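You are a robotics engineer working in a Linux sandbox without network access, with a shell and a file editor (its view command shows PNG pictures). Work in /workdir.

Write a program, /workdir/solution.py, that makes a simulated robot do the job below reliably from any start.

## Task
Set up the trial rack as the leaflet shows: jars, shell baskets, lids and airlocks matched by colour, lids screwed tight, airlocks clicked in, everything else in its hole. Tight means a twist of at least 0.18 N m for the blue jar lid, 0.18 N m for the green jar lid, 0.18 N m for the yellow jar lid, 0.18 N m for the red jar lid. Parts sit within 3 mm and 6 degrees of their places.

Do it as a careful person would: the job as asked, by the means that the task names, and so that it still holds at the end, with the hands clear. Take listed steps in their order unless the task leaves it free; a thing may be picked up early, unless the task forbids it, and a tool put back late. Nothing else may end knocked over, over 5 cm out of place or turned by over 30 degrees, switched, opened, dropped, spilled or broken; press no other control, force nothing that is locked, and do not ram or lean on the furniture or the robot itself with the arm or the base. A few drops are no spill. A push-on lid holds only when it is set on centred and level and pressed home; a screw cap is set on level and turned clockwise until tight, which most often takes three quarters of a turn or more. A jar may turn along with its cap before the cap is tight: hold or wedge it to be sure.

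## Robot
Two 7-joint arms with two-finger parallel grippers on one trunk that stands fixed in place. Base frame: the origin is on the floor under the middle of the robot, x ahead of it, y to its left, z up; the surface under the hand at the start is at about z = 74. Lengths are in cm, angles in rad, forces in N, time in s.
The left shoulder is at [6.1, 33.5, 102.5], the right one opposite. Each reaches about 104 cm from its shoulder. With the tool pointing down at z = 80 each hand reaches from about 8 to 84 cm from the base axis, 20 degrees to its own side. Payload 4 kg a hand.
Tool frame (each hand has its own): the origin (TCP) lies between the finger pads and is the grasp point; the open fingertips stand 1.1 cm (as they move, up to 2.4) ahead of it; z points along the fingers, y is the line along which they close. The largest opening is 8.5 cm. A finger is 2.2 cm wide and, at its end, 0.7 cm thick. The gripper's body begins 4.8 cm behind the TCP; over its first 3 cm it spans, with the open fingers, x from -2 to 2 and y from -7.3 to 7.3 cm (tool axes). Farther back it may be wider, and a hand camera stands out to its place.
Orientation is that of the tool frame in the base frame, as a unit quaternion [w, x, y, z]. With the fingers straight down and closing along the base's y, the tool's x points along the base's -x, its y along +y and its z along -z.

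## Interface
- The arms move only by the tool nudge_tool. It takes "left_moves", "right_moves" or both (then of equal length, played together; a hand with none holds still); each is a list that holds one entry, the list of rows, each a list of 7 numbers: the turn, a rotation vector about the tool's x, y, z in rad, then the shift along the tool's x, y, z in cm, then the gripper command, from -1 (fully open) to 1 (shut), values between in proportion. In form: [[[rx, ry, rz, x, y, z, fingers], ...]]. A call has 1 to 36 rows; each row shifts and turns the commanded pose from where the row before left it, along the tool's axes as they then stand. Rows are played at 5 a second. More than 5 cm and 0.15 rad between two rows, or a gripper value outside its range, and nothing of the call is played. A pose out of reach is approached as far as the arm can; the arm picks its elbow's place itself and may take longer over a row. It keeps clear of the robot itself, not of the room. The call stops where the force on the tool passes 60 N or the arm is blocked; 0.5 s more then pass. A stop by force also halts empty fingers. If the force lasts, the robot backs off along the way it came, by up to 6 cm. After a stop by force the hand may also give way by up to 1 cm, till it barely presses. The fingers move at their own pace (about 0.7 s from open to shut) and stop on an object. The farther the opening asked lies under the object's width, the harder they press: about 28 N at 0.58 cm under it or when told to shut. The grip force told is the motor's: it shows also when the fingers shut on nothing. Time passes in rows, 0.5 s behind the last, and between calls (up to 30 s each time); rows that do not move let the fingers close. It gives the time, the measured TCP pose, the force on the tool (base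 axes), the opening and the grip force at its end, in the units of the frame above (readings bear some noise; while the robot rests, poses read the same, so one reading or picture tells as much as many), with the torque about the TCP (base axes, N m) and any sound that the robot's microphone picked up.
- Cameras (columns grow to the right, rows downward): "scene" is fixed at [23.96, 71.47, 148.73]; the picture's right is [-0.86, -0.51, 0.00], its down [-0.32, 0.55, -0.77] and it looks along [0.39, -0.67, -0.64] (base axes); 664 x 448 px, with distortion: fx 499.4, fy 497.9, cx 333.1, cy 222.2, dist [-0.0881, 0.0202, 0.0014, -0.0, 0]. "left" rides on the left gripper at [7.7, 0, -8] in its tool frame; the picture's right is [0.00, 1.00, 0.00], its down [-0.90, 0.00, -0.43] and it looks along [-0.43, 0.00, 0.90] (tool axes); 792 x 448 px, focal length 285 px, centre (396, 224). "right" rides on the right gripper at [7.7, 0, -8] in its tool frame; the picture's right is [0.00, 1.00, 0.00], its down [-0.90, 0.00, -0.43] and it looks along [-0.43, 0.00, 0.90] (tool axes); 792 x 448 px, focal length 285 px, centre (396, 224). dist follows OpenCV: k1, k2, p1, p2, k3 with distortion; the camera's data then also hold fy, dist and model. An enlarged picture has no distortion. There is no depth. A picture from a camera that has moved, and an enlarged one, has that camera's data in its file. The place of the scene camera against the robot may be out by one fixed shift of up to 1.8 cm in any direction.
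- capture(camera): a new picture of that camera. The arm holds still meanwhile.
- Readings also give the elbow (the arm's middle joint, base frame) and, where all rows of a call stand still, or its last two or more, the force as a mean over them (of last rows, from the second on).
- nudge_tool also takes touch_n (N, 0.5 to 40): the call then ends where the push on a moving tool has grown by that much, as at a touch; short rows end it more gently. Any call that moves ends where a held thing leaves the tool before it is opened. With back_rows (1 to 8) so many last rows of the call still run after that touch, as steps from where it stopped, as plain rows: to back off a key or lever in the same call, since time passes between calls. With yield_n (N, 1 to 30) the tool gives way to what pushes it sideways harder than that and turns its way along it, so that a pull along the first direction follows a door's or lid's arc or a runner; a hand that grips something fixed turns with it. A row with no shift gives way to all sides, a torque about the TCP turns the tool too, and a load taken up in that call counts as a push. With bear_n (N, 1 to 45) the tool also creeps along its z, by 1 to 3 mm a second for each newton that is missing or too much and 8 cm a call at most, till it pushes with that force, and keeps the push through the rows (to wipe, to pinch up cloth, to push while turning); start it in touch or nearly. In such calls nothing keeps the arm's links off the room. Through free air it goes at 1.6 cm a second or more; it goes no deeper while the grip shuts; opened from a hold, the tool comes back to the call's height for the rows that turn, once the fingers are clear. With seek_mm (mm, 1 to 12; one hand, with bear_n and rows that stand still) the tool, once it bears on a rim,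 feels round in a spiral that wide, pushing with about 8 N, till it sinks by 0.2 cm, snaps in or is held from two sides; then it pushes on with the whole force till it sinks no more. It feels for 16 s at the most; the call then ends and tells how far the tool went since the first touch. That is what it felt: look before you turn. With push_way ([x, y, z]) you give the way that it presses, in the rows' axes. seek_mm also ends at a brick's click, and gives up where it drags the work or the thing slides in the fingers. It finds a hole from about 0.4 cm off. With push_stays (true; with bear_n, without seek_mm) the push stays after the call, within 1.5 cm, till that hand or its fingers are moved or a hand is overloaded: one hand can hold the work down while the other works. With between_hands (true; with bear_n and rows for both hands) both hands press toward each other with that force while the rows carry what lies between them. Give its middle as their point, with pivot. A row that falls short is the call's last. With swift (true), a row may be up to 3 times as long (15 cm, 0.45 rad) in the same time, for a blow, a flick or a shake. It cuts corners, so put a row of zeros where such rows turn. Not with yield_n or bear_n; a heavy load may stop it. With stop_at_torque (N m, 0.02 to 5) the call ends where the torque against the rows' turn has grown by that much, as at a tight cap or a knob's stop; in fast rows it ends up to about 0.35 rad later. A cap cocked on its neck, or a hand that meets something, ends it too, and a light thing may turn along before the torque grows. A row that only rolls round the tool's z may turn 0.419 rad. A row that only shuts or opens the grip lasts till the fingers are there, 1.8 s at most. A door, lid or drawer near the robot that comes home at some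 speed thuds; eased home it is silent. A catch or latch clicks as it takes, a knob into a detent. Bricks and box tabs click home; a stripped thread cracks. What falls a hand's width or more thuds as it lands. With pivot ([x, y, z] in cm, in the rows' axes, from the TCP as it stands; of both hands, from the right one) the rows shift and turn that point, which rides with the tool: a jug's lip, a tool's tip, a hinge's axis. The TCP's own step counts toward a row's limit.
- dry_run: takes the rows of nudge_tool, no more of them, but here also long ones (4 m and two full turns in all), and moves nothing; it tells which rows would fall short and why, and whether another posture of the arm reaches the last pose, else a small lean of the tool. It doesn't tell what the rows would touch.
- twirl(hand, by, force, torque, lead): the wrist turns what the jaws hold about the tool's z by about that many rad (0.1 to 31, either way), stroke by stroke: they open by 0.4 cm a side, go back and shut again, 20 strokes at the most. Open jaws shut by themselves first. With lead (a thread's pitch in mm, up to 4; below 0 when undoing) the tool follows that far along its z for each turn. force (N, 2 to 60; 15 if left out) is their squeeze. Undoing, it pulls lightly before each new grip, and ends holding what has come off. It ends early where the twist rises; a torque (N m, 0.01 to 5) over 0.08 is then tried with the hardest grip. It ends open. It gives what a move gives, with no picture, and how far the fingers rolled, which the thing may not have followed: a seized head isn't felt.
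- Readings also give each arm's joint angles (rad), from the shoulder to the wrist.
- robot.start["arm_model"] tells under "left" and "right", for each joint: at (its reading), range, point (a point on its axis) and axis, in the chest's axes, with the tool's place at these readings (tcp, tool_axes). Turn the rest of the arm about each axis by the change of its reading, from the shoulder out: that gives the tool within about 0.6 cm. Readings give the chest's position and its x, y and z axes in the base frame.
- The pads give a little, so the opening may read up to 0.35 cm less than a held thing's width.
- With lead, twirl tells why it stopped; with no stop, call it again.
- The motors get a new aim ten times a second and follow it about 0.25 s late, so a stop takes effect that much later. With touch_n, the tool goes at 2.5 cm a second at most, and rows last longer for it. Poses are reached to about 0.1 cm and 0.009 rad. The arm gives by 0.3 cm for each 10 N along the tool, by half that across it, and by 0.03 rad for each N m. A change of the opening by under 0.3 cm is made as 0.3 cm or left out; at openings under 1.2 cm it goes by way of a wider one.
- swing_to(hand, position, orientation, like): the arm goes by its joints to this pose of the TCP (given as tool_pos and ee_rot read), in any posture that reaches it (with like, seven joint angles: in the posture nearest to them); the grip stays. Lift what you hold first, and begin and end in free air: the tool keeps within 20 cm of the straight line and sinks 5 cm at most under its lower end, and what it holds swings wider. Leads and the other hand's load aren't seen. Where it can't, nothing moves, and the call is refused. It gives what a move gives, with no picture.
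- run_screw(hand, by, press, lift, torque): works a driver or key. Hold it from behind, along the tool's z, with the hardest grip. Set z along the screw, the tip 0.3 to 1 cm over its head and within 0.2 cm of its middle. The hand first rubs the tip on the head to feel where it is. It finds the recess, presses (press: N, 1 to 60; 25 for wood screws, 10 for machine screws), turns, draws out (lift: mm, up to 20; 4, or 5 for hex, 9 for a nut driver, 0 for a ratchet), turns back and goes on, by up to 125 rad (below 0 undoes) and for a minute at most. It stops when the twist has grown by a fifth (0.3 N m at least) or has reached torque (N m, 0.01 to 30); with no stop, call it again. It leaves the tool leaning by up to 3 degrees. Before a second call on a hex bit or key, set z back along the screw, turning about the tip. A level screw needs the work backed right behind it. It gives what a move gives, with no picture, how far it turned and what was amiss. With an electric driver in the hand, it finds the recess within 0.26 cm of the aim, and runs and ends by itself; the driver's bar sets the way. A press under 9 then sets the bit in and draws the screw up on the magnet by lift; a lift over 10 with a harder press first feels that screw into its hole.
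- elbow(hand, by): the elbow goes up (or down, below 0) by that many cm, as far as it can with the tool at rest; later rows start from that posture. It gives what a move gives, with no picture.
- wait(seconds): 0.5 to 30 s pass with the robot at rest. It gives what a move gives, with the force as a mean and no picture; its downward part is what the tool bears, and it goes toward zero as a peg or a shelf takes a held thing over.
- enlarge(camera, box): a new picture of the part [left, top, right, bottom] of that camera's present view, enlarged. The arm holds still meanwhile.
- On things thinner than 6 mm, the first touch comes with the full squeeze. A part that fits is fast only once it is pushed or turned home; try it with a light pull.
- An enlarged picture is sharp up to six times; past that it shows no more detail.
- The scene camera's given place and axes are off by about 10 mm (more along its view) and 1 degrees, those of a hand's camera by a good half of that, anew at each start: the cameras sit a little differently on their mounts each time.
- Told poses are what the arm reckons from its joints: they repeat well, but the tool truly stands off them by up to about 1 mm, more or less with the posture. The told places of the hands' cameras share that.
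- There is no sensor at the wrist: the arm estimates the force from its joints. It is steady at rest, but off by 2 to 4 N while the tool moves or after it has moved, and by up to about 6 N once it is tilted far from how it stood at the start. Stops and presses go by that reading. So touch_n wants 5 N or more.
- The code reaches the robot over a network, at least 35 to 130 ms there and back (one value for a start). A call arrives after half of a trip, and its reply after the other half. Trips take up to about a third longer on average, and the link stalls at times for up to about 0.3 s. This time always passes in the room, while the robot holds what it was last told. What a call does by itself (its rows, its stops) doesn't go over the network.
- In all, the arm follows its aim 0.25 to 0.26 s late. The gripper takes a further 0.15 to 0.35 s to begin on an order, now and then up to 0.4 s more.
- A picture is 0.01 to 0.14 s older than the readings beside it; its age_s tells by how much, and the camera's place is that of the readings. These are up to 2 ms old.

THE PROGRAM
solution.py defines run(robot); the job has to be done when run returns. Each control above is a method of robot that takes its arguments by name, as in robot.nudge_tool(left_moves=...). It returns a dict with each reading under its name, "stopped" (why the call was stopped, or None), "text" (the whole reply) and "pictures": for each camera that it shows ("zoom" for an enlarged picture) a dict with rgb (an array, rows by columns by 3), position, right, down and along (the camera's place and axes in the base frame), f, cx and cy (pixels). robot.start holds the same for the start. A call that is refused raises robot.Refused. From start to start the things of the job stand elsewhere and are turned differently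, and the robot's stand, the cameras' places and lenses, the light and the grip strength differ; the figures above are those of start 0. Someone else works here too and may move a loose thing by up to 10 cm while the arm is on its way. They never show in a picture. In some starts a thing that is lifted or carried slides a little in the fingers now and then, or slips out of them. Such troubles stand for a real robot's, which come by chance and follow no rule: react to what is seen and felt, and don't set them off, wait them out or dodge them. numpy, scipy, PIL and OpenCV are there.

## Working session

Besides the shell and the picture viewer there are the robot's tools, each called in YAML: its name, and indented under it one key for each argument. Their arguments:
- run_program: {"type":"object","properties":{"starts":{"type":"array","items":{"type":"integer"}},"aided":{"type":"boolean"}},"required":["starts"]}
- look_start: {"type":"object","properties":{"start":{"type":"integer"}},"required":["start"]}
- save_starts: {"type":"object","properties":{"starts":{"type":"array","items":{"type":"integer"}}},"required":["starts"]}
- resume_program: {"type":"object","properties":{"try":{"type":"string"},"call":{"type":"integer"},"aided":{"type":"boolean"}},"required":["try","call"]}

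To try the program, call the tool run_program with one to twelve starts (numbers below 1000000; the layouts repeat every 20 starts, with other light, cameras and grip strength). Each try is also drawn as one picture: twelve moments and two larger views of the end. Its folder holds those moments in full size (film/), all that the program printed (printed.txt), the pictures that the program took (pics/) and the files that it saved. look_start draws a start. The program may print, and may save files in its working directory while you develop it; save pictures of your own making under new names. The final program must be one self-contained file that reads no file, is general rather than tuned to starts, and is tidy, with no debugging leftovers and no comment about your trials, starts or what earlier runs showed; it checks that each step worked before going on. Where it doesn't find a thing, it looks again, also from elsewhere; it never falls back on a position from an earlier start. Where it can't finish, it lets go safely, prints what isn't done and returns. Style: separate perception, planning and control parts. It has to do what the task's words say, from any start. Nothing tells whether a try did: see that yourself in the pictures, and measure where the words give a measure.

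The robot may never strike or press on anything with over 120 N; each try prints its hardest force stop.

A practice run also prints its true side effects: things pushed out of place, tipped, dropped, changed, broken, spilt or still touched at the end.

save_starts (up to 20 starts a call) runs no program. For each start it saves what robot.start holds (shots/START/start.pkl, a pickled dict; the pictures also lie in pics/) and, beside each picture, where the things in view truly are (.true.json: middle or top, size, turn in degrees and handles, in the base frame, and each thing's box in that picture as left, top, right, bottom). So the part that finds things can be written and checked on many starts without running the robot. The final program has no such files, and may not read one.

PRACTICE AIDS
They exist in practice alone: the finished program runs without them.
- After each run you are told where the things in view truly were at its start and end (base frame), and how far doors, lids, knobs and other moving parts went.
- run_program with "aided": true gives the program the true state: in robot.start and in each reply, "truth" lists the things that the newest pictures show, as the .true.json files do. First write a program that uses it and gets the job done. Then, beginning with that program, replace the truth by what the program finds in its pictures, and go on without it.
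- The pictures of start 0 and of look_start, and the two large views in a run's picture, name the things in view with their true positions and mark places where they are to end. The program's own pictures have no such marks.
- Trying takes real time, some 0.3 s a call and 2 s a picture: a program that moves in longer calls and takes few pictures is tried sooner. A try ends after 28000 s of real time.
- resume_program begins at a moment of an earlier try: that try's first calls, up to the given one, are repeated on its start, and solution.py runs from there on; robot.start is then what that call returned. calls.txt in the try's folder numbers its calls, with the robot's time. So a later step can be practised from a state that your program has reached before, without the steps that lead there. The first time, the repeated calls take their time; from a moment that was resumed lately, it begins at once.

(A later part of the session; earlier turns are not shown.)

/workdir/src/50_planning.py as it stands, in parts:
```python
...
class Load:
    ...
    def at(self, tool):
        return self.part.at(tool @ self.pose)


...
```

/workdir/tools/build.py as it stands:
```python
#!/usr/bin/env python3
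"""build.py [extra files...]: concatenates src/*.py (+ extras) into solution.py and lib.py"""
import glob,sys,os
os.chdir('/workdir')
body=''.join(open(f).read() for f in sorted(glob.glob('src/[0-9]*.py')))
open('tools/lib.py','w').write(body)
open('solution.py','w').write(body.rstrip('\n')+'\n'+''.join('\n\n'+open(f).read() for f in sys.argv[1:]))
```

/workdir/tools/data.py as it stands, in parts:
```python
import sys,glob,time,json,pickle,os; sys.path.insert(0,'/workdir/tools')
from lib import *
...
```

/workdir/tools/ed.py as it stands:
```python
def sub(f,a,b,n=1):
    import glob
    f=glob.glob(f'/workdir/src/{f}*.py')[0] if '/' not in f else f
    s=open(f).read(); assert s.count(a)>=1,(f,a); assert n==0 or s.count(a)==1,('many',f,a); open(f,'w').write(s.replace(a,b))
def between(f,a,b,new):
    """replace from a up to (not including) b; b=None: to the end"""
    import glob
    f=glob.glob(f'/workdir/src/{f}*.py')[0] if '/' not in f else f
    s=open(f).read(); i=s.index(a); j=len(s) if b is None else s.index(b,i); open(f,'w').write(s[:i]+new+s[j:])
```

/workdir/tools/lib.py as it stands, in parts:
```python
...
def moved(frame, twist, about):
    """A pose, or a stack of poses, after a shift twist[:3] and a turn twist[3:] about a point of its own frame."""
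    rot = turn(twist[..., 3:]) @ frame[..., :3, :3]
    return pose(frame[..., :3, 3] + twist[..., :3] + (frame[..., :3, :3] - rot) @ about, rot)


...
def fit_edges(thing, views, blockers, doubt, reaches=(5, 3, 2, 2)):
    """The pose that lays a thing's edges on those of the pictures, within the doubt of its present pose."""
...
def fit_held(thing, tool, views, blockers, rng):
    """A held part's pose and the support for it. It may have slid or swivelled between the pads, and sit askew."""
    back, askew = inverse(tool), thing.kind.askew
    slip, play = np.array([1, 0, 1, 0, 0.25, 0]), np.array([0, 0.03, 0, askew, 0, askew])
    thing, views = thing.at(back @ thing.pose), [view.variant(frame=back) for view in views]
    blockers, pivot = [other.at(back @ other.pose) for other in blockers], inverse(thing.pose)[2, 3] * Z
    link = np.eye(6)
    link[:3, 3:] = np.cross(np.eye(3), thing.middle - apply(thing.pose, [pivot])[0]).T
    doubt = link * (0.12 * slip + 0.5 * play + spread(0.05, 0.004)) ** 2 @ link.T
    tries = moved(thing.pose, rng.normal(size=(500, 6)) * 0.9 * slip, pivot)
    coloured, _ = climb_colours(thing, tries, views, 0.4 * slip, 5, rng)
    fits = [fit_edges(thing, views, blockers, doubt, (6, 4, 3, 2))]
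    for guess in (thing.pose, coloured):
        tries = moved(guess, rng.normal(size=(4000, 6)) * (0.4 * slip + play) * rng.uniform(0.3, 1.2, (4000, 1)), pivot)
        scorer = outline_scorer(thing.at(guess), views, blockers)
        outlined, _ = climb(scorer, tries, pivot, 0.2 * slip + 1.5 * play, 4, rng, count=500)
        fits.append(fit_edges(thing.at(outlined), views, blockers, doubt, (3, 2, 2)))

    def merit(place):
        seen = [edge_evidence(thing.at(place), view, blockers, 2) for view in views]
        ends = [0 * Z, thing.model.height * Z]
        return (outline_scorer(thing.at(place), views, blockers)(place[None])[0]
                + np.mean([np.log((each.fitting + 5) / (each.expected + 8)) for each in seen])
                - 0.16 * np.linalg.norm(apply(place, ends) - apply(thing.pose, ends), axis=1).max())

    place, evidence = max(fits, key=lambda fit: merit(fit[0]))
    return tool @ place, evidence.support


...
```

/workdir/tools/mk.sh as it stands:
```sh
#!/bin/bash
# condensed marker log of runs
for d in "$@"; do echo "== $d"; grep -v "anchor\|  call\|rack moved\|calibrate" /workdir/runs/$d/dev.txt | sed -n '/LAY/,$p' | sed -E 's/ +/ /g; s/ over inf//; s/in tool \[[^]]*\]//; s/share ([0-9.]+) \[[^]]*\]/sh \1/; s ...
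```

View /tmp/m.png

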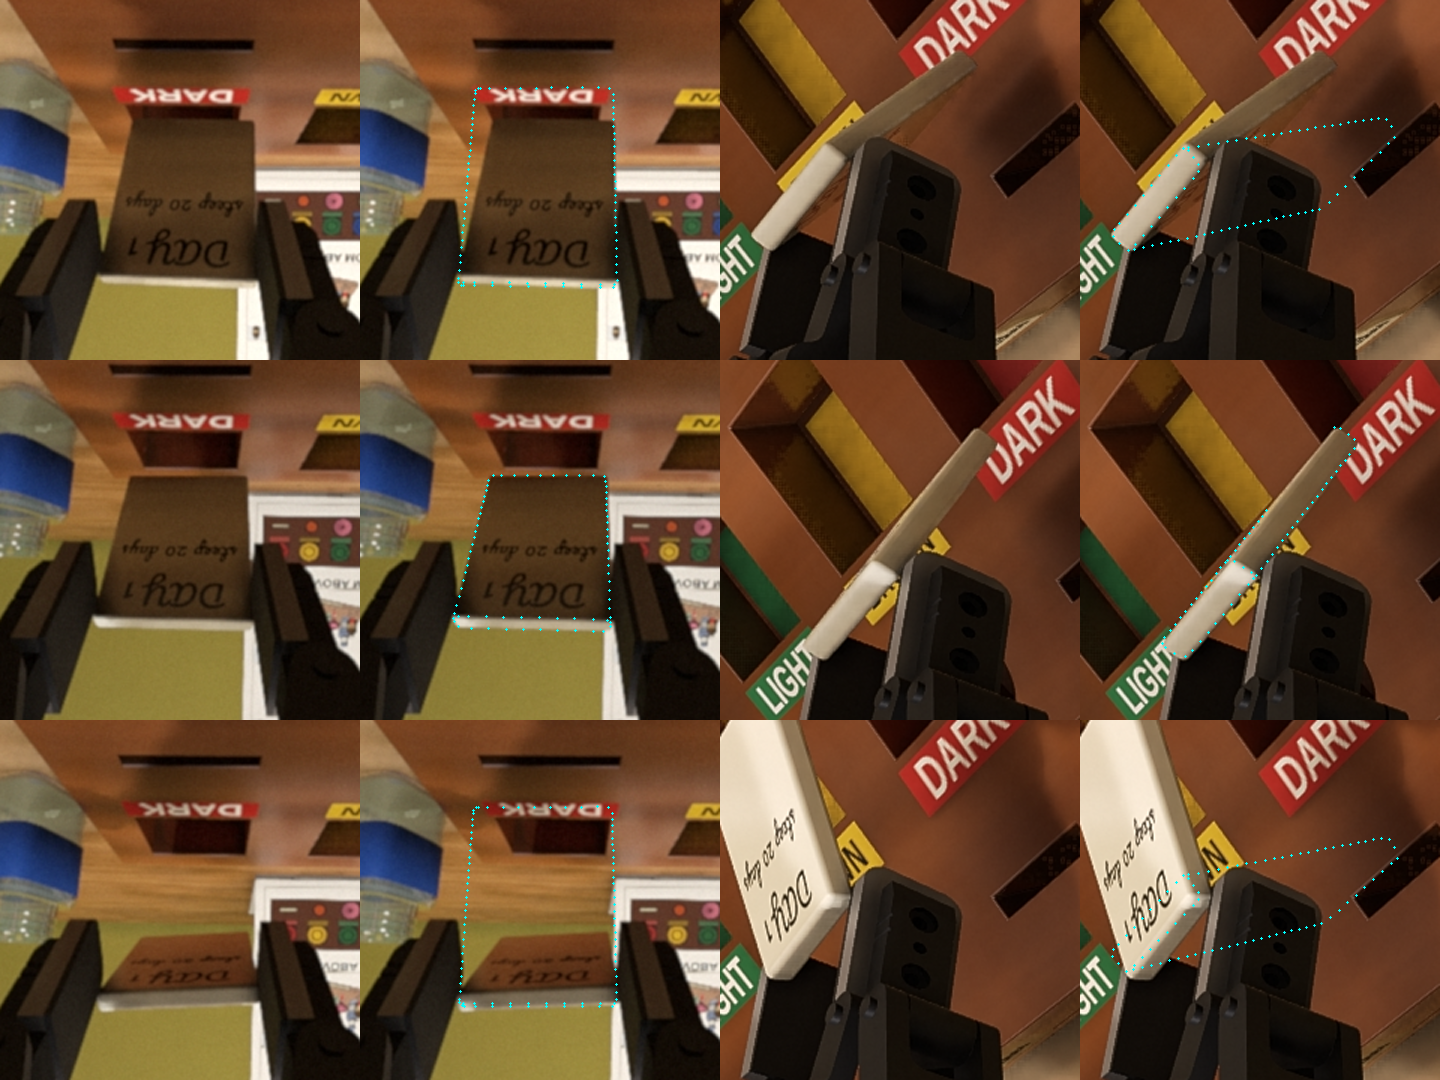

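```bash
cd /workdir/tools && (./py b_held.py 021_start69 021_start80 021_start84 021_start96 027_start14 > /tmp/held_before.txt 2>&1); cat > /tmp/e6.py <<'E'
import sys; sys.path.insert(0,'/workdir/tools')
from ed import *
sub('30','''    for guess in (thing.pose, coloured):
''','''    swivelled = moved(thing.pose, np.outer([0.3, -0.3, 0.6, -0.6, 0.9, -0.9, 1.2, -1.2], np.r_[0, 0, 0, Y]), pivot)
    for guess in (thing.pose, coloured, *swivelled):
''')
sub('30','''        fits.append(fit_edges(thing.at(outlined), views, blockers, doubt, (3, 2, 2)))

    def merit''','''        fits.append(fit_edges(thing.at(outlined), views, blockers, doubt, (3, 2, 2)))
        if len(fits) > 2 and max(evidence.support for _, evidence in fits) > 0.68:
            break

    def merit''')
E
python3 /tmp/e6.py; cd ..; python3 tools/build.py; cd tools;  ./py b_held.py 021_start69 021_start80 021_start84 021_start96 027_start14 > /tmp/held_after.txt 2>&1; cat /tmp/held_before.txt; echo; cat /tmp/held_after.txt
```

```text
021_start69 100 red jar [-0.09 -0.17  0.08  0.16  0.84]
021_start69 214 green lid [-0.01 -0.15  0.01  0.62  0.85]
021_start69 380 funnel [ 0.02 -0.15  0.02  0.59  0.92]
021_start84 236 green basket [-0.14  0.03  0.07  0.56  0.76]
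021_start84 253 blue lid [ 0.02 -0.04  0.    0.74  0.65]
021_start96 224 green basket [ 0.04 -0.18  0.02  1.08  0.9 ]
021_start96 519 marker [ 0.04 -0.1  -0.03  1.83  0.73]
027_start14 107 marker [ -1.03  -0.15  -0.08 -17.13   0.48]
027_start14 112 marker [ -1.16  -0.04  -0.18 -20.82   0.46]
027_start14 141 marker [ 0.05  0.04 -0.01 -0.63  0.62]
027_start14 148 marker [ -2.42  -0.04  -1.67 -65.83   0.45]
027_start14 153 marker [ -2.52  -0.03  -1.8  -68.49   0.47]
027_start14 158 marker [ -2.42  -0.01  -1.84 -69.31   0.42]
jar 16 mean [-0.03 -0.04  0.05  0.14  0.89] std [0.05 0.06 0.04 0.33 0.04]
basket 16 mean [-0.03 -0.03  0.03  0.44  0.86] std [0.05 0.07 0.04 0.5  0.04]
lid 8 mean [-0.01 -0.05 -0.01  0.43  0.77] std [0.05 0.06 0.06 0.47 0.08]
airlock 9 mean [-0.   -0.01  0.    0.2   0.75] std [0.03 0.06 0.05 0.49 0.05]
funnel 4 mean [-0.05 -0.04 -0.01  0.24  0.84] std [0.04 0.07 0.02 0.41 0.07]
bottle 4 mean [-0.08  0.    0.05  0.24  0.8 ] std [0.03 0.06 0.02 0.36 0.04]
marker 15 mean [ -0.65  -0.02  -0.35 -16.11   0.7 ] std [ 0.97  0.06  0.71 26.67  0.2 ]
cup 4 mean [-0.04 -0.06  0.05  0.34  0.77] std [0.01 0.06 0.03 0.31 0.03]

021_start69 100 red jar [-0.09 -0.17  0.08  0.16  0.84]
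021_start69 214 green lid [-0.01 -0.15  0.01  0.62  0.85]
021_start69 380 funnel [ 0.02 -0.15  0.02  0.59  0.92]
021_start84 236 green basket [-0.14  0.03  0.07  0.56  0.76]
021_start96 224 green basket [ 0.04 -0.18  0.02  1.08  0.9 ]
021_start96 519 marker [ 0.04 -0.1  -0.03  1.83  0.73]
027_start14 107 marker [-0.02 -0.06  0.05  0.59  0.6 ]
027_start14 112 marker [-0.04  0.02  0.   -0.04  0.64]
027_start14 148 marker [ -2.42  -0.04  -1.67 -65.83   0.45]
027_start14 153 marker [ -2.52  -0.03  -1.8  -68.49   0.47]
027_start14 158 marker [ -2.42  -0.01  -1.84 -69.31   0.42]
jar 16 mean [-0.03 -0.04  0.05  0.14  0.89] std [0.05 0.06 0.04 0.33 0.04]
basket 16 mean [-0.03 -0.03  0.03  0.44  0.86] std [0.05 0.07 0.04 0.5  0.04]
lid 8 mean [-0.01 -0.05 -0.01  0.43  0.77] std [0.05 0.06 0.06 0.46 0.07]
airlock 9 mean [-0.   -0.01  0.    0.2   0.75] std [0.03 0.06 0.05 0.49 0.05]
funnel 4 mean [-0.05 -0.04 -0.01  0.24  0.84] std [0.04 0.07 0.02 0.41 0.07]
bottle 4 mean [-0.08  0.    0.05  0.24  0.8 ] std [0.03 0.06 0.02 0.36 0.04]
marker 15 mean [ -0.51  -0.01  -0.33 -13.58   0.73] std [ 0.97  0.05  0.72 27.17  0.18]
cup 4 mean [-0.04 -0.06  0.05  0.34  0.77] std [0.01 0.06 0.03 0.31 0.03]
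```

```bash
cd /workdir && python3 tools/build.py tools/dev.py tools/x_marker.py
```

```text
(no output)
```

run_program:
  starts: [100,116,136,109,105,118]
  aided: true

```text
start 100: the program ran to its end; ended at 2076 s after 886 calls; force stops 0; side effects: none; picture: runs/028_start100/film.png
truly, at the start (base frame, cm): blue trial jar middle [64.9, -31.4, 78.9], turned -2.0 degrees; blue shell basket middle [52.8, 35.5, 78.5], turned -124.0 degrees; green trial jar middle [68.5, 18.7, 78.9], turned 135.0 degrees; green shell basket middle [52.7, -36.4, 78.5], turned 172.0 degrees; yellow trial jar middle [63.0, 26.0, 78.9], turned -90.0 degrees; yellow shell basket middle [54.5, -28.0, 78.5], turned -90.0 degrees; red trial jar middle [71.3, -41.6, 78.5], turned -31.0 degrees; red shell basket middle [55.0, 26.0, 78.5], turned -90.0 degrees; small vinegar bottle middle [37.4, -31.7, 79.6], turned 88.0 degrees; small pink funnel middle [44.2, -11.6, 77.8], turned -45.0 degrees; dosing cup middle [37.4, 2.9, 77.2], turned 126.0 degrees; batch marker middle [44.0, -1.0, 77.9], turned -90.0 degrees; blue jar lid middle [41.9, 26.0, 76.8], turned 57.0 degrees; blue airlock middle [70.1, -49.9, 77.1], turned 175.0 degrees; green jar lid middle [45.7, -24.9, 76.8], turned -173.0 degrees; green airlock middle [62.8, 38.8, 78.0], turned -149.0 degrees
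truly, at the end (base frame, cm): blue trial jar middle [62.2, 7.8, 79.7], turned -2.0 degrees; green trial jar middle [62.1, -0.8, 79.7], turned 87.0 degrees; green shell basket middle [62.1, -0.7, 81.5], turned 158.0 degrees; yellow trial jar middle [62.0, -9.3, 79.7], turned -91.0 degrees; yellow shell basket middle [62.0, -9.2, 81.5], turned -96.0 degrees; red trial jar middle [61.7, -17.7, 79.7], turned -90.0 degrees; red shell basket middle [61.7, -17.7, 81.5], turned -84.0 degrees; small vinegar bottle middle [54.8, 8.1, 80.4], turned 83.0 degrees; small pink funnel middle [54.7, -0.3, 78.8], turned -45.0 degrees; dosing cup middle [54.6, -8.8, 78.0], turned 133.0 degrees; batch marker middle [54.3, -17.3, 78.7], turned -91.0 degrees; blue jar lid middle [62.2, 7.8, 84.4], turned -131.0 degrees; blue airlock middle [62.2, 7.8, 88.4], turned 169.0 degrees; green jar lid middle [62.1, -0.8, 84.4], turned 6.0 degrees; green airlock middle [62.1, -0.8, 88.4], turned -155.0 degrees; yellow jar lid middle [62.0, -9.3, 84.4], turned 14.0 degrees
Looking again: the left hand did not get through (stopped in row 5 (left hand): the held thing left the tool; the commanded pose is now the measured one).
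Looking again: the yellow jar is not where it was.
Looking again: the yellow airlock did not go in.
Looking again: the marker did not stay where it was put.
The trial rack is set up.

start 116: the program ran to its end; ended at 1593 s after 615 calls; force stops 0; side effects: none; picture: runs/028_start116/film.png
truly, at the start (base frame, cm): blue trial jar middle [66.0, -33.3, 76.5], turned -5.0 degrees; blue shell basket middle [37.8, 33.1, 78.5], turned -102.0 degrees; green trial jar middle [55.0, 11.7, 78.9], turned -101.0 degrees; green shell basket middle [42.9, -42.7, 78.5], turned -101.0 degrees; yellow trial jar middle [53.0, 21.0, 78.9], turned -90.0 degrees; yellow shell basket middle [44.5, -33.0, 78.5], turned -90.0 degrees; red trial jar middle [54.1, -40.9, 78.9], turned -5.0 degrees; red shell basket middle [38.9, 23.6, 78.5], turned 106.0 degrees; small vinegar bottle middle [28.8, -25.5, 79.6], turned 153.0 degrees; small pink funnel middle [31.5, -14.9, 77.8], turned -14.0 degrees; dosing cup middle [30.9, 7.8, 77.2], turned -167.0 degrees; batch marker middle [34.0, -6.0, 77.9], turned -90.0 degrees; blue jar lid middle [30.0, 26.9, 76.8], turned -128.0 degrees; blue airlock middle [55.4, -52.0, 78.0], turned 114.0 degrees; green jar lid middle [36.0, -33.0, 76.8], turned -90.0 degrees; green airlock middle [53.8, 33.3, 78.0], turned 115.0 degrees
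truly, at the end (base frame, cm): blue trial jar middle [52.1, 2.8, 79.7], turned -91.0 degrees; blue shell basket middle [52.1, 2.8, 81.5], turned -106.0 degrees; green trial jar middle [52.0, -5.7, 79.7], turned -91.0 degrees; green shell basket middle [52.0, -5.7, 81.5], turned -104.0 degrees; yellow trial jar middle [52.0, -14.3, 79.7], turned -90.0 degrees; yellow shell basket middle [51.9, -14.3, 81.5], turned -88.0 degrees; red trial jar middle [52.0, -22.8, 79.7], turned -1.0 degrees; red shell basket middle [51.9, -22.8, 81.5], turned 144.0 degrees; small vinegar bottle middle [44.6, 3.0, 80.4], turned 147.0 degrees; small pink funnel middle [44.6, -5.4, 78.8], turned -10.0 degrees; dosing cup middle [44.6, -14.0, 78.0], turned -168.0 degrees; batch marker middle [44.5, -22.4, 78.7], turned -91.0 degrees; blue jar lid middle [52.1, 2.8, 84.4], turned 57.0 degrees; blue airlock middle [52.1, 2.8, 88.4], turned 113.0 degrees; green jar lid middle [52.0, -5.7, 84.4], turned 96.0 degrees; green airlock middle [52.0, -5.7, 88.4], turned 115.0 degrees
Looking again: there is no way to set the blue jar down.
Looking again: the marker did not stay where it was put.
The trial rack is set up.

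start 136: the program ran to its end; ended at 1623 s after 623 calls; force stops 0; side effects: none; picture: runs/028_start136/film.png
truly, at the start (base frame, cm): blue trial jar middle [66.0, -33.3, 76.5], turned -5.0 degrees; blue shell basket middle [37.8, 33.1, 78.5], turned -102.0 degrees; green trial jar middle [55.0, 11.7, 78.9], turned -101.0 degrees; green shell basket middle [42.9, -42.7, 78.5], turned -101.0 degrees; yellow trial jar middle [53.0, 21.0, 78.9], turned -90.0 degrees; yellow shell basket middle [44.5, -33.0, 78.5], turned -90.0 degrees; red trial jar middle [54.1, -40.9, 78.9], turned -5.0 degrees; red shell basket middle [38.9, 23.6, 78.5], turned 106.0 degrees; small vinegar bottle middle [28.8, -25.5, 79.6], turned 153.0 degrees; small pink funnel middle [31.5, -14.9, 77.8], turned -14.0 degrees; dosing cup middle [30.9, 7.8, 77.2], turned -167.0 degrees; batch marker middle [34.0, -6.0, 77.9], turned -90.0 degrees; blue jar lid middle [30.0, 26.9, 76.8], turned -128.0 degrees; blue airlock middle [55.4, -52.0, 78.0], turned 114.0 degrees; green jar lid middle [36.0, -33.0, 76.8], turned -90.0 degrees; green airlock middle [53.8, 33.3, 78.0], turned 115.0 degrees
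truly, at the end (base frame, cm): blue trial jar middle [52.1, 2.7, 79.7], turned -93.0 degrees; blue shell basket middle [52.1, 2.7, 81.5], turned -105.0 degrees; green trial jar middle [52.1, -5.8, 79.7], turned -91.0 degrees; green shell basket middle [52.1, -5.8, 81.5], turned -106.0 degrees; yellow trial jar middle [52.0, -14.3, 79.7], turned -90.0 degrees; yellow shell basket middle [52.1, -14.3, 81.5], turned -86.0 degrees; red trial jar middle [51.9, -22.8, 79.7], turned -2.0 degrees; red shell basket middle [51.8, -22.9, 81.5], turned 144.0 degrees; small vinegar bottle middle [44.7, 3.0, 80.4], turned 150.0 degrees; small pink funnel middle [44.8, -5.4, 78.8], turned -19.0 degrees; dosing cup middle [44.7, -14.0, 78.0], turned -167.0 degrees; batch marker middle [44.6, -22.5, 78.7], turned -91.0 degrees; blue jar lid middle [52.1, 2.7, 84.4], turned 47.0 degrees; blue airlock middle [52.1, 2.7, 88.4], turned 110.0 degrees; green jar lid middle [52.1, -5.8, 84.4], turned 85.0 degrees; green airlock middle [52.1, -5.8, 88.4], turned 116.0 degrees
Looking again: there is no way to set the blue jar down.
Looking again: the marker did not stay where it was put.
The trial rack is set up.

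start 109: the program ran to its end; ended at 1896 s after 812 calls; force stops 0; side effects: none; picture: runs/028_start109/film.png
truly, at the start (base frame, cm): blue trial jar middle [56.8, -23.9, 78.9], turned -75.0 degrees; blue shell basket middle [41.5, 40.3, 78.5], turned -84.0 degrees; green trial jar middle [50.5, 22.3, 78.9], turned -64.0 degrees; green shell basket middle [45.0, -31.0, 78.5], turned -90.0 degrees; yellow trial jar middle [53.0, 31.0, 78.9], turned -90.0 degrees; yellow shell basket middle [45.6, -22.6, 78.5], turned -44.0 degrees; red trial jar middle [58.8, -32.8, 78.9], turned -81.0 degrees; red shell basket middle [41.2, 34.1, 78.5], turned 176.0 degrees; small vinegar bottle middle [39.3, -40.0, 79.6], turned 78.0 degrees; small pink funnel middle [31.8, -7.6, 77.8], turned -122.0 degrees; dosing cup middle [38.1, 16.5, 77.2], turned -109.0 degrees; batch marker middle [34.0, 4.0, 77.9], turned -90.0 degrees; blue jar lid middle [32.1, 33.8, 76.8], turned -43.0 degrees; blue airlock middle [56.3, -43.4, 78.0], turned 100.0 degrees; green jar lid middle [32.2, -23.2, 76.8], turned -136.0 degrees; green airlock middle [54.3, 37.6, 78.0], turned 56.0 degrees
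truly, at the end (base frame, cm): blue trial jar middle [52.1, 12.8, 79.7], turned -91.0 degrees; green trial jar middle [52.0, 4.2, 79.7], turned -90.0 degrees; green shell basket middle [52.0, 4.3, 81.5], turned -94.0 degrees; yellow trial jar middle [52.0, -4.3, 79.7], turned -91.0 degrees; yellow shell basket middle [52.1, -4.2, 81.5], turned -50.0 degrees; red trial jar middle [52.0, -12.7, 79.7], turned -89.0 degrees; red shell basket middle [52.1, -12.8, 81.5], turned 176.0 degrees; small vinegar bottle middle [44.7, 13.0, 80.4], turned 94.0 degrees; small pink funnel middle [44.6, 4.6, 78.8], turned -120.0 degrees; dosing cup middle [44.5, -4.0, 78.0], turned -95.0 degrees; batch marker middle [44.5, -12.4, 78.7], turned -90.0 degrees; blue jar lid middle [52.1, 12.8, 84.4], turned 132.0 degrees; blue airlock middle [52.1, 12.8, 88.4], turned 100.0 degrees; green jar lid middle [52.0, 4.2, 84.4], turned 39.0 degrees; green airlock middle [52.0, 4.2, 88.4], turned 58.0 degrees; yellow jar lid middle [52.0, -4.3, 84.4], turned 58.0 degrees
Looking again: the green jar is not where it was.
Looking again: the left hand did not get through (stopped in row 5 (left hand): the held thing left the tool; the commanded pose is now the measured one).
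Looking again: the right hand did not get through (stopped in row 5 (right hand): the held thing left the tool; the commanded pose is now the measured one).
Looking again: the right hand did not get through (stopped in row 9 (right hand): the held thing left the tool; the commanded pose is now the measured one).
Looking again: laid.
Looking again: the fingers did not get hold of the marker.
Looking again: the right hand did not get through (it fell short).
The trial rack is set up.

start 105: the program ran to its end; ended at 1469 s after 600 calls; force stops 0; side effects: none; picture: runs/028_start105/film.png
truly, at the start (base frame, cm): blue trial jar middle [60.3, -28.2, 78.9], turned 159.0 degrees; blue shell basket middle [43.3, 34.4, 78.5], turned 55.0 degrees; green trial jar middle [58.0, 18.0, 78.9], turned -90.0 degrees; green shell basket middle [49.3, -34.3, 78.5], turned 161.0 degrees; yellow trial jar middle [59.4, 25.0, 78.9], turned -93.0 degrees; yellow shell basket middle [49.5, -28.0, 78.5], turned -90.0 degrees; red trial jar middle [58.0, -36.0, 78.9], turned -90.0 degrees; red shell basket middle [50.0, 26.0, 78.5], turned -90.0 degrees; small vinegar bottle middle [37.0, -46.1, 79.6], turned 14.0 degrees; small pink funnel middle [35.6, -8.0, 77.8], turned 154.0 degrees; dosing cup middle [33.9, 7.9, 77.2], turned 89.0 degrees; batch marker middle [39.0, -1.0, 77.9], turned -90.0 degrees; blue jar lid middle [38.3, 25.7, 76.8], turned -179.0 degrees; blue airlock middle [57.2, -47.3, 78.0], turned 143.0 degrees; green jar lid middle [38.5, -18.4, 76.8], turned -4.0 degrees; green airlock middle [61.6, 31.1, 78.0], turned 34.0 degrees
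truly, at the end (base frame, cm): blue trial jar middle [57.1, 7.7, 79.7], turned -180.0 degrees; blue shell basket middle [57.1, 7.7, 81.5], turned 57.0 degrees; green trial jar middle [57.0, -0.8, 79.7], turned -92.0 degrees; green shell basket middle [57.0, -0.8, 81.5], turned 158.0 degrees; yellow trial jar middle [57.0, -9.3, 79.7], turned -90.0 degrees; yellow shell basket middle [57.0, -9.3, 81.5], turned -97.0 degrees; red trial jar middle [57.0, -17.8, 79.7], turned -91.0 degrees; red shell basket middle [57.1, -17.8, 81.5], turned -95.0 degrees; small vinegar bottle middle [49.6, 7.9, 80.4], turned 19.0 degrees; small pink funnel middle [49.6, -0.5, 78.8], turned 152.0 degrees; dosing cup middle [49.6, -8.9, 78.0], turned 81.0 degrees; batch marker middle [49.6, -17.4, 78.7], turned -90.0 degrees; blue jar lid middle [57.1, 7.7, 84.4], turned 7.0 degrees; blue airlock middle [57.1, 7.7, 88.4], turned 142.0 degrees; green jar lid middle [57.0, -0.8, 84.4], turned 178.0 degrees; green airlock middle [57.0, -0.8, 88.4], turned 28.0 degrees
Looking again: the marker did not stay where it was put.
The trial rack is set up.

start 118: the program ran to its end; ended at 1515 s after 607 calls; force stops 0; side effects: none; picture: runs/028_start118/film.png
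truly, at the start (base frame, cm): blue trial jar middle [71.9, -32.4, 78.9], turned 173.0 degrees; blue shell basket middle [59.8, 36.8, 78.5], turned -95.0 degrees; green trial jar middle [73.0, 18.0, 78.9], turned -90.0 degrees; green shell basket middle [64.0, -41.2, 78.5], turned 85.0 degrees; yellow trial jar middle [73.0, 26.0, 78.9], turned -90.0 degrees; yellow shell basket middle [63.9, -29.8, 78.5], turned 112.0 degrees; red trial jar middle [81.2, -34.7, 78.5], turned 108.0 degrees; red shell basket middle [65.0, 26.0, 78.5], turned -90.0 degrees; small vinegar bottle middle [57.2, -20.6, 79.6], turned -125.0 degrees; small pink funnel middle [45.6, 0.9, 76.9], turned -15.0 degrees; dosing cup middle [48.3, 10.0, 77.2], turned 165.0 degrees; batch marker middle [54.0, -1.0, 77.9], turned -90.0 degrees; blue jar lid middle [45.6, 26.9, 76.5], turned -16.0 degrees; blue airlock middle [80.3, -43.9, 77.1], turned 67.0 degrees; green jar lid middle [52.0, -28.0, 76.8], turned 95.0 degrees; green airlock middle [72.2, 37.2, 78.0], turned -161.0 degrees
truly, at the end (base frame, cm): blue trial jar middle [72.1, 7.8, 79.7], turned 178.0 degrees; blue shell basket middle [72.0, 7.8, 81.5], turned -94.0 degrees; green trial jar middle [72.1, -0.8, 79.7], turned -91.0 degrees; green shell basket middle [72.0, -0.9, 81.5], turned 82.0 degrees; yellow trial jar middle [72.0, -9.3, 79.7], turned -91.0 degrees; yellow shell basket middle [71.9, -9.3, 81.5], turned 109.0 degrees; red trial jar middle [72.0, -17.7, 79.7], turned 89.0 degrees; red shell basket middle [72.0, -17.7, 81.5], turned -91.0 degrees; small vinegar bottle middle [64.7, 8.0, 80.4], turned -118.0 degrees; small pink funnel middle [64.7, -0.6, 78.8], turned -19.0 degrees; dosing cup middle [64.7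, -9.0, 78.0], turned 166.0 degrees; batch marker middle [64.5, -17.5, 78.7], turned -90.0 degrees; blue jar lid middle [72.1, 7.8, 84.4], turned -119.0 degrees; blue airlock middle [72.1, 7.8, 88.4], turned 63.0 degrees; green jar lid middle [72.1, -0.8, 84.4], turned -81.0 degrees; green airlock middle [72.1, -0.8, 88.4], turned -163.0 degrees
Looking again: the marker did not stay where it was put.
The trial rack is set up.
```

```bash
cd /workdir; grep "rack moved" runs/028_start*/dev.txt | sed 's/runs.028_//; s/dev.txt//' | awk '{$1=$1};1' | grep -v "\[-\?0\.0\?[0-9]\? -\?0\.0\?[0-9]\? .* -\?0\.0\?[0-9]\? *\]$" | head -20; tools/mk.sh 028_start109 | cut -c1-150; for s in 100 116 136 105 118; do tools/mk.sh 028_start$s | grep "MOVE.*tilt[89]\|touch gap" | sed -E "s/\('\[.*tilt9?[0-9]+',//" | tr '\n' ';' | cut -c1-400; echo; done; cat tools/endview.py | head -30
```

```text
start100/:[128 282s] rack moved [ 0.01 -0.02 -0.01 -0. -0.01 -0.01]
start100/:[419 1158s] rack moved [-0.04 0.06 0.01 0. -0.01 -1.09]
start100/:[610 1478s] rack moved [ 0.01 0. 0. 0. -0.01 0.01]
start100/:[638 1539s] rack moved [ 0. 0. -0. 0. -0.02 0. ]
start100/:[801 1884s] rack moved [ 0. 0. 0. 0. -0. 0.03]
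start105/:[324 931s] rack moved [ 0. -0.02 0. -0. -0.01 -0.03]
start105/:[520 1287s] rack moved [ 0.01 0.01 0. 0. -0.01 0.01]
start109/:[82 184s] rack moved [ 0. -0.01 0. -0. -0.02 -0.01]
start109/:[393 1064s] rack moved [-0.01 0.04 0. 0. -0.01 -0.18]
start109/:[560 1358s] rack moved [ 0.01 -0.01 -0. -0. -0.01 -0.01]
start109/:[598 1428s] rack moved [ 0.01 -0.01 0. -0. -0.01 0.01]
start109/:[764 1804s] rack moved [ 0.01 0. 0. 0.01 -0. 0.01]
start116/:[379 1079s] rack moved [-0.02 0. 0. 0. -0.01 -0.37]
start116/:[536 1390s] rack moved [ 0.01 0.01 0. 0. -0. 0. ]
start118/:[376 1034s] rack moved [ 0. -0.04 0.01 0. -0.01 -0.26]
start118/:[532 1365s] rack moved [ 0. -0.01 0. 0. -0.01 0.03]
start118/:[607 1514s] rack moved [ 0. -0.01 -0. -0. -0.01 -0.04]
start136/:[380 1099s] rack moved [ 0.03 -0.01 0.01 0. -0. -0.42]
start136/:[540 1423s] rack moved [ 0. -0.01 0. -0. 0. 0.01]
start136/:[623 1623s] rack moved [ 0.01 -0. 0. 0. -0.01 -0.03]
== 028_start109
617 LAY [38.86 25.57 74.93] 238.0806916975812
619 refit 1 sup 0.89 n59 sh 1.00 [33.94 3.97 77.96] tilt0.0 truth[34. 4. 77.9] tilt0
622 took 4.49
625 held 1 sup 0.87  [38.16 24.68 79.91] tilt19.4 truth[38.2 24.6 79.9] tilt20
627 touch gap 0.04
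630 refit 1 sup 0.63 n74 sh 1.00 [37.76 23.95 76.56] tilt20.7 truth[37.1 22.6 75.2] tilt90
663 update 1s 12 missing [] found []
663 MOVE 0.3s ('[37.76 23.95 76.56] tilt20.7 truth[37.1 22.6 75.2] tilt90', 'left', 'cost 0.7 tilt 10', 4.8, 6.1, 'seat')
665 refit 1 sup 0.59 n82 sh 0.91 [37.74 23.71 76.5 ] tilt18.1 truth[37.1 22.6 75.2] tilt90
669 MISHAP the fingers did not get hold of the marker
700 update 3s 12 missing [] found ['[37.07 22.66 75.29] tilt90.0 truth[37.1 22.6 75.2] tilt90']
700 MOVE 0.6s ('cup [38.11 16.56 77.21] tilt0.0 truth[38.1 16.5 77.2] tilt0', 'left', 'cost 0.0 tilt 0', 3.8, 5.0, 'seat')
702 refit 1 sup 0.86 n133 sh 0.84 cup [38.1 16.51 77.23] tilt0.0 truth[38.1 16.5 77.2] tilt0
705 took 3.37
709 held 2 sup 0.80  cup [44.61 -3.97 82.18] tilt0.5 truth[44.6 -4. 82.1] tilt1
711 touch gap 0.04
715 refit 2 sup 0.88 n187 sh 0.87 cup [44.51 -4.04 78.11] tilt0.7 truth[44.5 -4. 78. ] tilt0 over 0.09
717 MOVE 24.8s ('[37.07 22.66 75.29] tilt90.0 truth[37.1 22.6 75.2] tilt90', 'right', 'cost 5.9 tilt 45', 3.8, 6.1, 'REST [35.09 26.09 74.92] [0. 0. 1
719 refit 1 sup 0.87 n103 sh 1.00 [37.05 22.66 75.32] tilt92.2 truth[37.1 22.6 75.2] tilt90
722 took 4.49
723 MISHAP the right hand did not get through (it fell short)
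728 held 1 sup 0.89  [35.05 26.24 77.2 ] tilt88.1 truth[35.1 26.2 77.1] tilt88
730 touch gap 0.09
733 refit 1 sup 0.79 n92 sh 0.75 [35.03 26.16 75.37] tilt89.8 truth[35.1 26.1 75.2] tilt90
764 update 2s 12 missing [] found []
764 MOVE 0.7s ('[35.03 26.16 75.37] tilt89.8 truth[35.1 26.1 75.2] tilt90', 'left', 'cost 3.5 tilt 45', 3.8, 6.1, 'seat')
766 refit 1 sup 0.82 n80 sh 1.00 [35.03 26.2 75.33] tilt86.0 truth[35.1 26.1 75.2] tilt90
769 took 4.49
773 held 2 sup 0.89  [ 44.66 -12.36 83.01] tilt3.7 truth[ 44.6 -12.4 82.9] tilt4
776 held 2 sup 0.92  [ 44.65 -12.46 82.93] tilt0.2 truth[ 44.6 -12.4 82.8] tilt0
778 touch gap 0.01
782 refit 2 sup 0.85 n90 sh 1.00 [ 44.47 -12.36 78.74] tilt1.3 truth[ 44.5 -12.4 78.7] tilt0 over -0.01
812 update 1s 12 missing [] found []
812 END cpu 125
767 touch gap 0.14;812 touch gap 0.03;818 MOVE 19.3s  'right', 'cost 6.8 tilt 90', 1.0, 6.1, 'REST [ 62.54 -29.93 75.18] [-0. -1. 0.]');827 touch gap 0.23;831 MOVE 0.4s  'right', 'cost 3.8 tilt 45', 3.8, 6.1, 'seat');845 touch gap 2.27;850 touch gap 0.09;

502 touch gap 0.03;547 touch gap 0.01;553 MOVE 31.2s  'right', 'cost 7.3 tilt 90', 4.8, 6.1, 'REST [33.04 9.2 75.3 ] [0. 1. 0.]');562 touch gap 0.21;568 MOVE 0.6s  'left', 'cost 3.7 tilt 45', 3.8, 6.1, 'seat');580 touch gap 0.00;

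506 touch gap 0.13;551 touch gap -0.00;557 MOVE 17.6s  'right', 'cost 7.3 tilt 90', 4.8, 6.1, 'REST [33.12 9.09 75.3 ] [0. 1. 0.]');568 touch gap 0.18;574 MOVE 0.9s  'left', 'cost 3.9 tilt 45', 3.8, 6.1, 'seat');589 touch gap 0.07;

486 touch gap 0.08;531 touch gap 0.03;537 MOVE 20.1s  'right', 'cost 7.4 tilt 90', 1.0, 6.1, 'REST [38.06 13.95 75.18] [0. 1. 0.]');546 touch gap 0.06;550 MOVE 0.2s  'left', 'cost 3.0 tilt 45', 3.8, 6.1, 'seat');564 touch gap 0.02;

500 touch gap 0.04;543 touch gap -0.01;549 MOVE 0.4s  'left', 'cost 5.1 tilt 45', 3.8, 6.1, 'seat');560 touch gap 2.16;565 touch gap 2.12;568 touch gap 2.16;571 touch gap -0.02;

import sys,glob,json,numpy as np
from PIL import Image,ImageDraw
RACK={0:(59,-5),1:(59,0),2:(59,-5),3:(59,0),4:(54,5),5:(54,-5),6:(59,-5),7:(69,-10),8:(54,10),9:(49,0),10:(59,5),11:(64,-5)}
tiles=[]
dirs=sorted(glob.glob(f'/workdir/runs/{sys.argv[1]}_start*'),key=lambda d:int(d.split('start')[1]))
for d in dirs:
    js=[j for j in sorted(glob.glob(d+'/pics/*.json'),key=lambda s:int(s.split('/')[-1].split('_')[0])) if 'zoom' not in j and 'true' not in j]
    L=[j for j in js if 'left' in j][-6:]; R=[j for j in js if 'right' in j][-6:]
    c=(np.array(json.load(open(L[1]))['position'])+json.load(open(R[1]))['position'])/2
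    target=np.array([c[0]+12,c[1]-1,84.])
    j=R[5]; cam=json.load(open(j)); p=target-cam['position']
    u,v=(np.array([p@cam['right'],p@cam['down']])/(p@cam['along'])*cam['f']+[cam['cx'],cam['cy']])
    im=Image.open(j[:-5]+'.png').convert('RGB').crop((int(u-170),int(v-90),int(u+250),int(v+110))).resize((460,219),Image.LANCZOS)
    ImageDraw.Draw(im).text((4,4),d.split('start')[1],fill=(255,255,255)); tiles.append(im)
W=3; out=Image.new('RGB',(460*W,219*((len(tiles)+W-1)//W)))
for k,t in enumerate(tiles): out.paste(t,(460*(k%W),219*(k//W)))
out.save('/tmp/end.png')
```

```bash
cd /workdir && grep -v "anchor" runs/028_start100/dev.txt | grep -n "yellow airlock" | head -3; grep -v "anchor" runs/028_start100/dev.txt | sed -n '/MOVE.*yellow airlock/,/did not go in/p' | sed -E 's/ +/ /g' | cut -c1-200 | head -70
```

```text
154:[459 1242s] MOVE 0.5s ('yellow airlock [54.47 18.07 77.98] tilt0.0 yaw-51', 'left', 'cost 0.3 tilt 10', 5.4, 4.6, 'seat')
155:[461 1246s]   refit 1 sup 0.88 n46 share 1.00 [-0.06  0.02 -0.   -0.   -0.   -0.01] yellow airlock [54.41 18.09 77.98] tilt0.0 yaw-51 over inf
157:[468 1262s]   held 2 sup 0.81 in tool [ 0.15 -0.19  0.15  4.03  1.98  6.04] yellow airlock [62.3  -9.05 91.35] tilt5.4 yaw-51
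[459 1242s] MOVE 0.5s ('yellow airlock [54.47 18.07 77.98] tilt0.0 yaw-51', 'left', 'cost 0.3 tilt 10', 5.4, 4.6, 'seat')
[461 1246s] refit 1 sup 0.88 n46 share 1.00 [-0.06 0.02 -0. -0. -0. -0.01] yellow airlock [54.41 18.09 77.98] tilt0.0 yaw-51 over inf
[464 1253s] took 2.92
[468 1262s] held 2 sup 0.81 in tool [ 0.15 -0.19 0.15 4.03 1.98 6.04] yellow airlock [62.3 -9.05 91.35] tilt5.4 yaw-51
[471 1264s] held 2 sup 0.79 in tool [ 0.01 -0.02 -0.01 0.47 0.14 0.07] yellow airlock [61.84 -9.21 91.41] tilt0.6 yaw-51
[473 1268s] call nudge_tool left {'touch_n': 6.0} [61.65, -9.11, 92.81] F [-1.3, 0.6, 1.4] T [0.16, -0.23, 0.01] o 2.92 ['touch']
[473 1268s] touch gap 1.05
[476 1269s] held 2 sup 0.83 in tool [-0. 0.01 0. 0.03 -0.24 -0.01] yellow airlock [61.83 -9.23 91.34] tilt0.1 yaw-51
[478 1274s] call nudge_tool left {'touch_n': 6.0} [61.66, -9.08, 92.81] F [-0.3, 0.1, 1.6] T [0.08, -0.21, 0.1] o 2.92 ['touch']
[478 1274s] touch gap 1.04
[481 1277s] call nudge_tool left {'touch_n': 6.0} [61.83, -9.08, 92.78] F [-2.0, 1.2, 0.4] T [-0.14, -0.41, 0.17] o 2.92 ['touch']
[481 1277s] touch gap 1.01
[484 1280s] call nudge_tool left {'touch_n': 6.0} [61.43, -9.08, 92.83] F [-1.1, 1.0, 0.9] T [-0.11, -0.43, 0.03] o 2.92 ['touch']
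[484 1280s] touch gap 1.06
[487 1283s] call nudge_tool left {'touch_n': 6.0} [61.68, -8.89, 92.79] F [-1.6, 0.4, 2.4] T [-0.01, -0.36, 0.04] o 2.92 ['touch']
[487 1283s] touch gap 1.02
[490 1286s] call nudge_tool left {'touch_n': 6.0} [61.51, -9.28, 92.83] F [-2.3, 1.8, 0.1] T [-0.23, -0.53, 0.0] o 2.92 ['touch']
[490 1286s] touch gap 1.06
[493 1290s] call nudge_tool left {'touch_n': 6.0} [61.54, -8.9, 92.84] F [-0.2, -0.3, 0.3] T [0.02, -0.22, -0.01] o 2.92 ['touch']
[493 1290s] touch gap 1.07
[496 1293s] call nudge_tool left {'touch_n': 6.0} [61.73, -9.29, 92.84] F [-0.6, 0.7, 1.9] T [-0.01, -0.23, 0.07] o 2.92 ['touch']
[496 1293s] touch gap 1.07
[499 1296s] call nudge_tool left {'touch_n': 6.0} [61.89, -8.98, 92.75] F [-2.1, 2.2, 0.8] T [-0.24, -0.43, 0.09] o 2.92 ['touch']
[499 1296s] touch gap 0.98
[502 1299s] call nudge_tool left {'touch_n': 6.0} [61.33, -9.11, 92.84] F [-0.6, 0.8, 0.6] T [-0.06, -0.15, 0.03] o 2.92 ['touch']
[502 1299s] touch gap 1.07
[505 1300s] held 2 sup 0.81 in tool [ 0. -0. -0. 0.11 0.16 0.02] yellow airlock [61.76 -9.17 91.38] tilt0.5 yaw-51
[507 1304s] call nudge_tool left {'touch_n': 6.0} [61.67, -9.13, 92.81] F [-1.0, 0.6, 0.1] T [-0.05, -0.37, 0.16] o 2.92 ['touch']
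[507 1304s] touch gap 1.05
[508 1322s] call nudge_tool left {'bear_n': 14.0, 'seek_mm': 3} [61.89, -9.13, 92.81] F [-3.5, 1.2, 10.7] T [0.0, -0.11, 0.03] o 2.92 ['the left tool went since the first touch: [0.2, 0.01, -0.01]']
[509 1323s] call nudge_tool left {'bear_n': 5.0} [61.94, -9.17, 92.82] F [-3.4, 1.3, 5.7] T [-0.07, -0.33, 0.03] o 2.92 []
[509 1323s] bear 14.0 {'seek_mm': 3} gap 1.06
[512 1324s] held 2 sup 0.79 in tool [-0.05 -0.01 -0.01 0.29 -0.66 0.01] yellow airlock [61.8 -9.08 91.05] tilt0.8 yaw-51
[514 1328s] call nudge_tool left {'touch_n': 6.0} [61.73, -9.11, 92.79] F [-2.0, 1.1, 0.7] T [-0.02, -0.42, 0.1] o 2.92 ['touch']
[514 1328s] touch gap 1.03
[517 1332s] call nudge_tool left {'touch_n': 6.0} [61.85, -9.08, 92.8] F [-2.8, 1.1, 0.0] T [-0.2, -0.58, 0.11] o 2.92 ['touch']
[517 1332s] touch gap 1.04
[520 1335s] call nudge_tool left {'touch_n': 6.0} [61.51, -9.06, 92.83] F [-1.8, -0.4, 2.4] T [0.2, -0.26, 0.17] o 2.92 ['touch']
[520 1335s] touch gap 1.07
[523 1338s] call nudge_tool left {'touch_n': 6.0} [61.75, -8.85, 92.81] F [-0.8, 1.7, 1.2] T [-0.16, -0.2, 0.06] o 2.92 ['touch']
[523 1338s] touch gap 1.05
[526 1341s] call nudge_tool left {'touch_n': 6.0} [61.62, -9.24, 92.8] F [-1.2, 1.8, 1.2] T [-0.07, -0.21, 0.01] o 2.92 ['touch']
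[526 1341s] touch gap 1.04
[529 1344s] call nudge_tool left {'touch_n': 6.0} [61.59, -8.91, 92.82] F [-1.7, 0.9, 1.8] T [-0.08, -0.38, 0.02] o 2.92 ['touch']
[529 1344s] touch gap 1.06
[532 1348s] call nudge_tool left {'touch_n': 6.0} [61.69, -9.22, 92.81] F [-1.7, 1.6, 1.4] T [-0.14, -0.32, 0.01] o 2.92 ['touch']
[532 1348s] touch gap 1.05
[535 1351s] call nudge_tool left {'touch_n': 6.0} [62.04, -9.08, 92.76] F [-1.2, 2.2, 1.2] T [-0.22, -0.35, -0.02] o 2.92 ['touch']
[535 1351s] touch gap 1.00
[538 1354s] call nudge_tool left {'touch_n': 6.0} [61.33, -9.03, 92.82] F [-2.4, 0.4, 2.2] T [0.02, -0.34, 0.08] o 2.92 ['touch']
[538 1354s] touch gap 1.06
[541 1355s] held 2 sup 0.76 in tool [ 0.01 0.04 -0.02 -0.37 -1.26 0.92] yellow airlock [61.77 -9.2 91.38] tilt1.2 yaw-52
[543 1359s] call nudge_tool left {'touch_n': 6.0} [61.65, -9.07, 92.8] F [-3.3, 1.5, 1.0] T [-0.06, -0.73, 0.24] o 2.92 ['touch']
[543 1359s] touch gap 1.08
[544 1376s] call nudge_tool left {'bear_n': 14.0, 'seek_mm': 3} [61.74, -9.0, 92.77] F [-1.4, -1.3, 8.5] T [-0.16, -0.24, -0.04] o 2.92 ['the left tool went since the first touch: [0.09, 0.11, -0.03]'
[545 1378s] call nudge_tool left {'bear_n': 5.0} [61.71, -8.91, 92.77] F [-1.0, -0.2, 5.1] T [-0.25, -0.33, -0.04] o 2.92 []
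[545 1378s] bear 14.0 {'seek_mm': 3} gap 1.05
[548 1379s] held 2 sup 0.70 in tool [-0.09 -0.05 0.09 1.33 -0.78 2.59] yellow airlock [61.69 -8.94 90.91] tilt2.4 yaw-54
[550 1383s] call nudge_tool left {'touch_n': 6.0} [61.71, -9.01, 92.76] F [-2.1, 0.9, 0.5] T [-0.04, -0.28, 0.11] o 2.92 ['touch']
[550 1383s] touch gap 0.93
[553 1386s] call nudge_tool left {'touch_n': 6.0} [61.9, -9.02, 92.77] F [-2.0, 0.6, 0.5] T [0.02, -0.37, 0.12] o 2.92 ['touch']
[553 1386s] touch gap 0.94
[556 1390s] call nudge_tool left {'touch_n': 6.0} [61.6, -8.99, 92.8] F [-0.9, 0.6, 1.2] T [0.07, -0.3, 0.14] o 2.92 ['touch']
[556 1390s] touch gap 0.97
[559 1393s] call nudge_tool left {'touch_n': 6.0} [61.74, -8.81, 92.77] F [-2.2, 2.1, 1.9] T [-0.18, -0.5, 0.09] o 2.92 ['touch']
[559 1393s] touch gap 0.94
[562 1396s] call nudge_tool left {'touch_n': 6.0} [61.63, -9.21, 92.79] F [-1.0, 1.9, 1.4] T [-0.14, -0.4, 0.11] o 2.92 ['touch']
[562 1396s] touch gap 0.96
[565 1399s] call nudge_tool left {'touch_n': 6.0} [61.65, -8.84, 92.79] F [-2.2, 0.8, 1.0] T [-0.03, -0.53, 0.21] o 2.92 ['touch']
[565 1399s] touch gap 0.96
```

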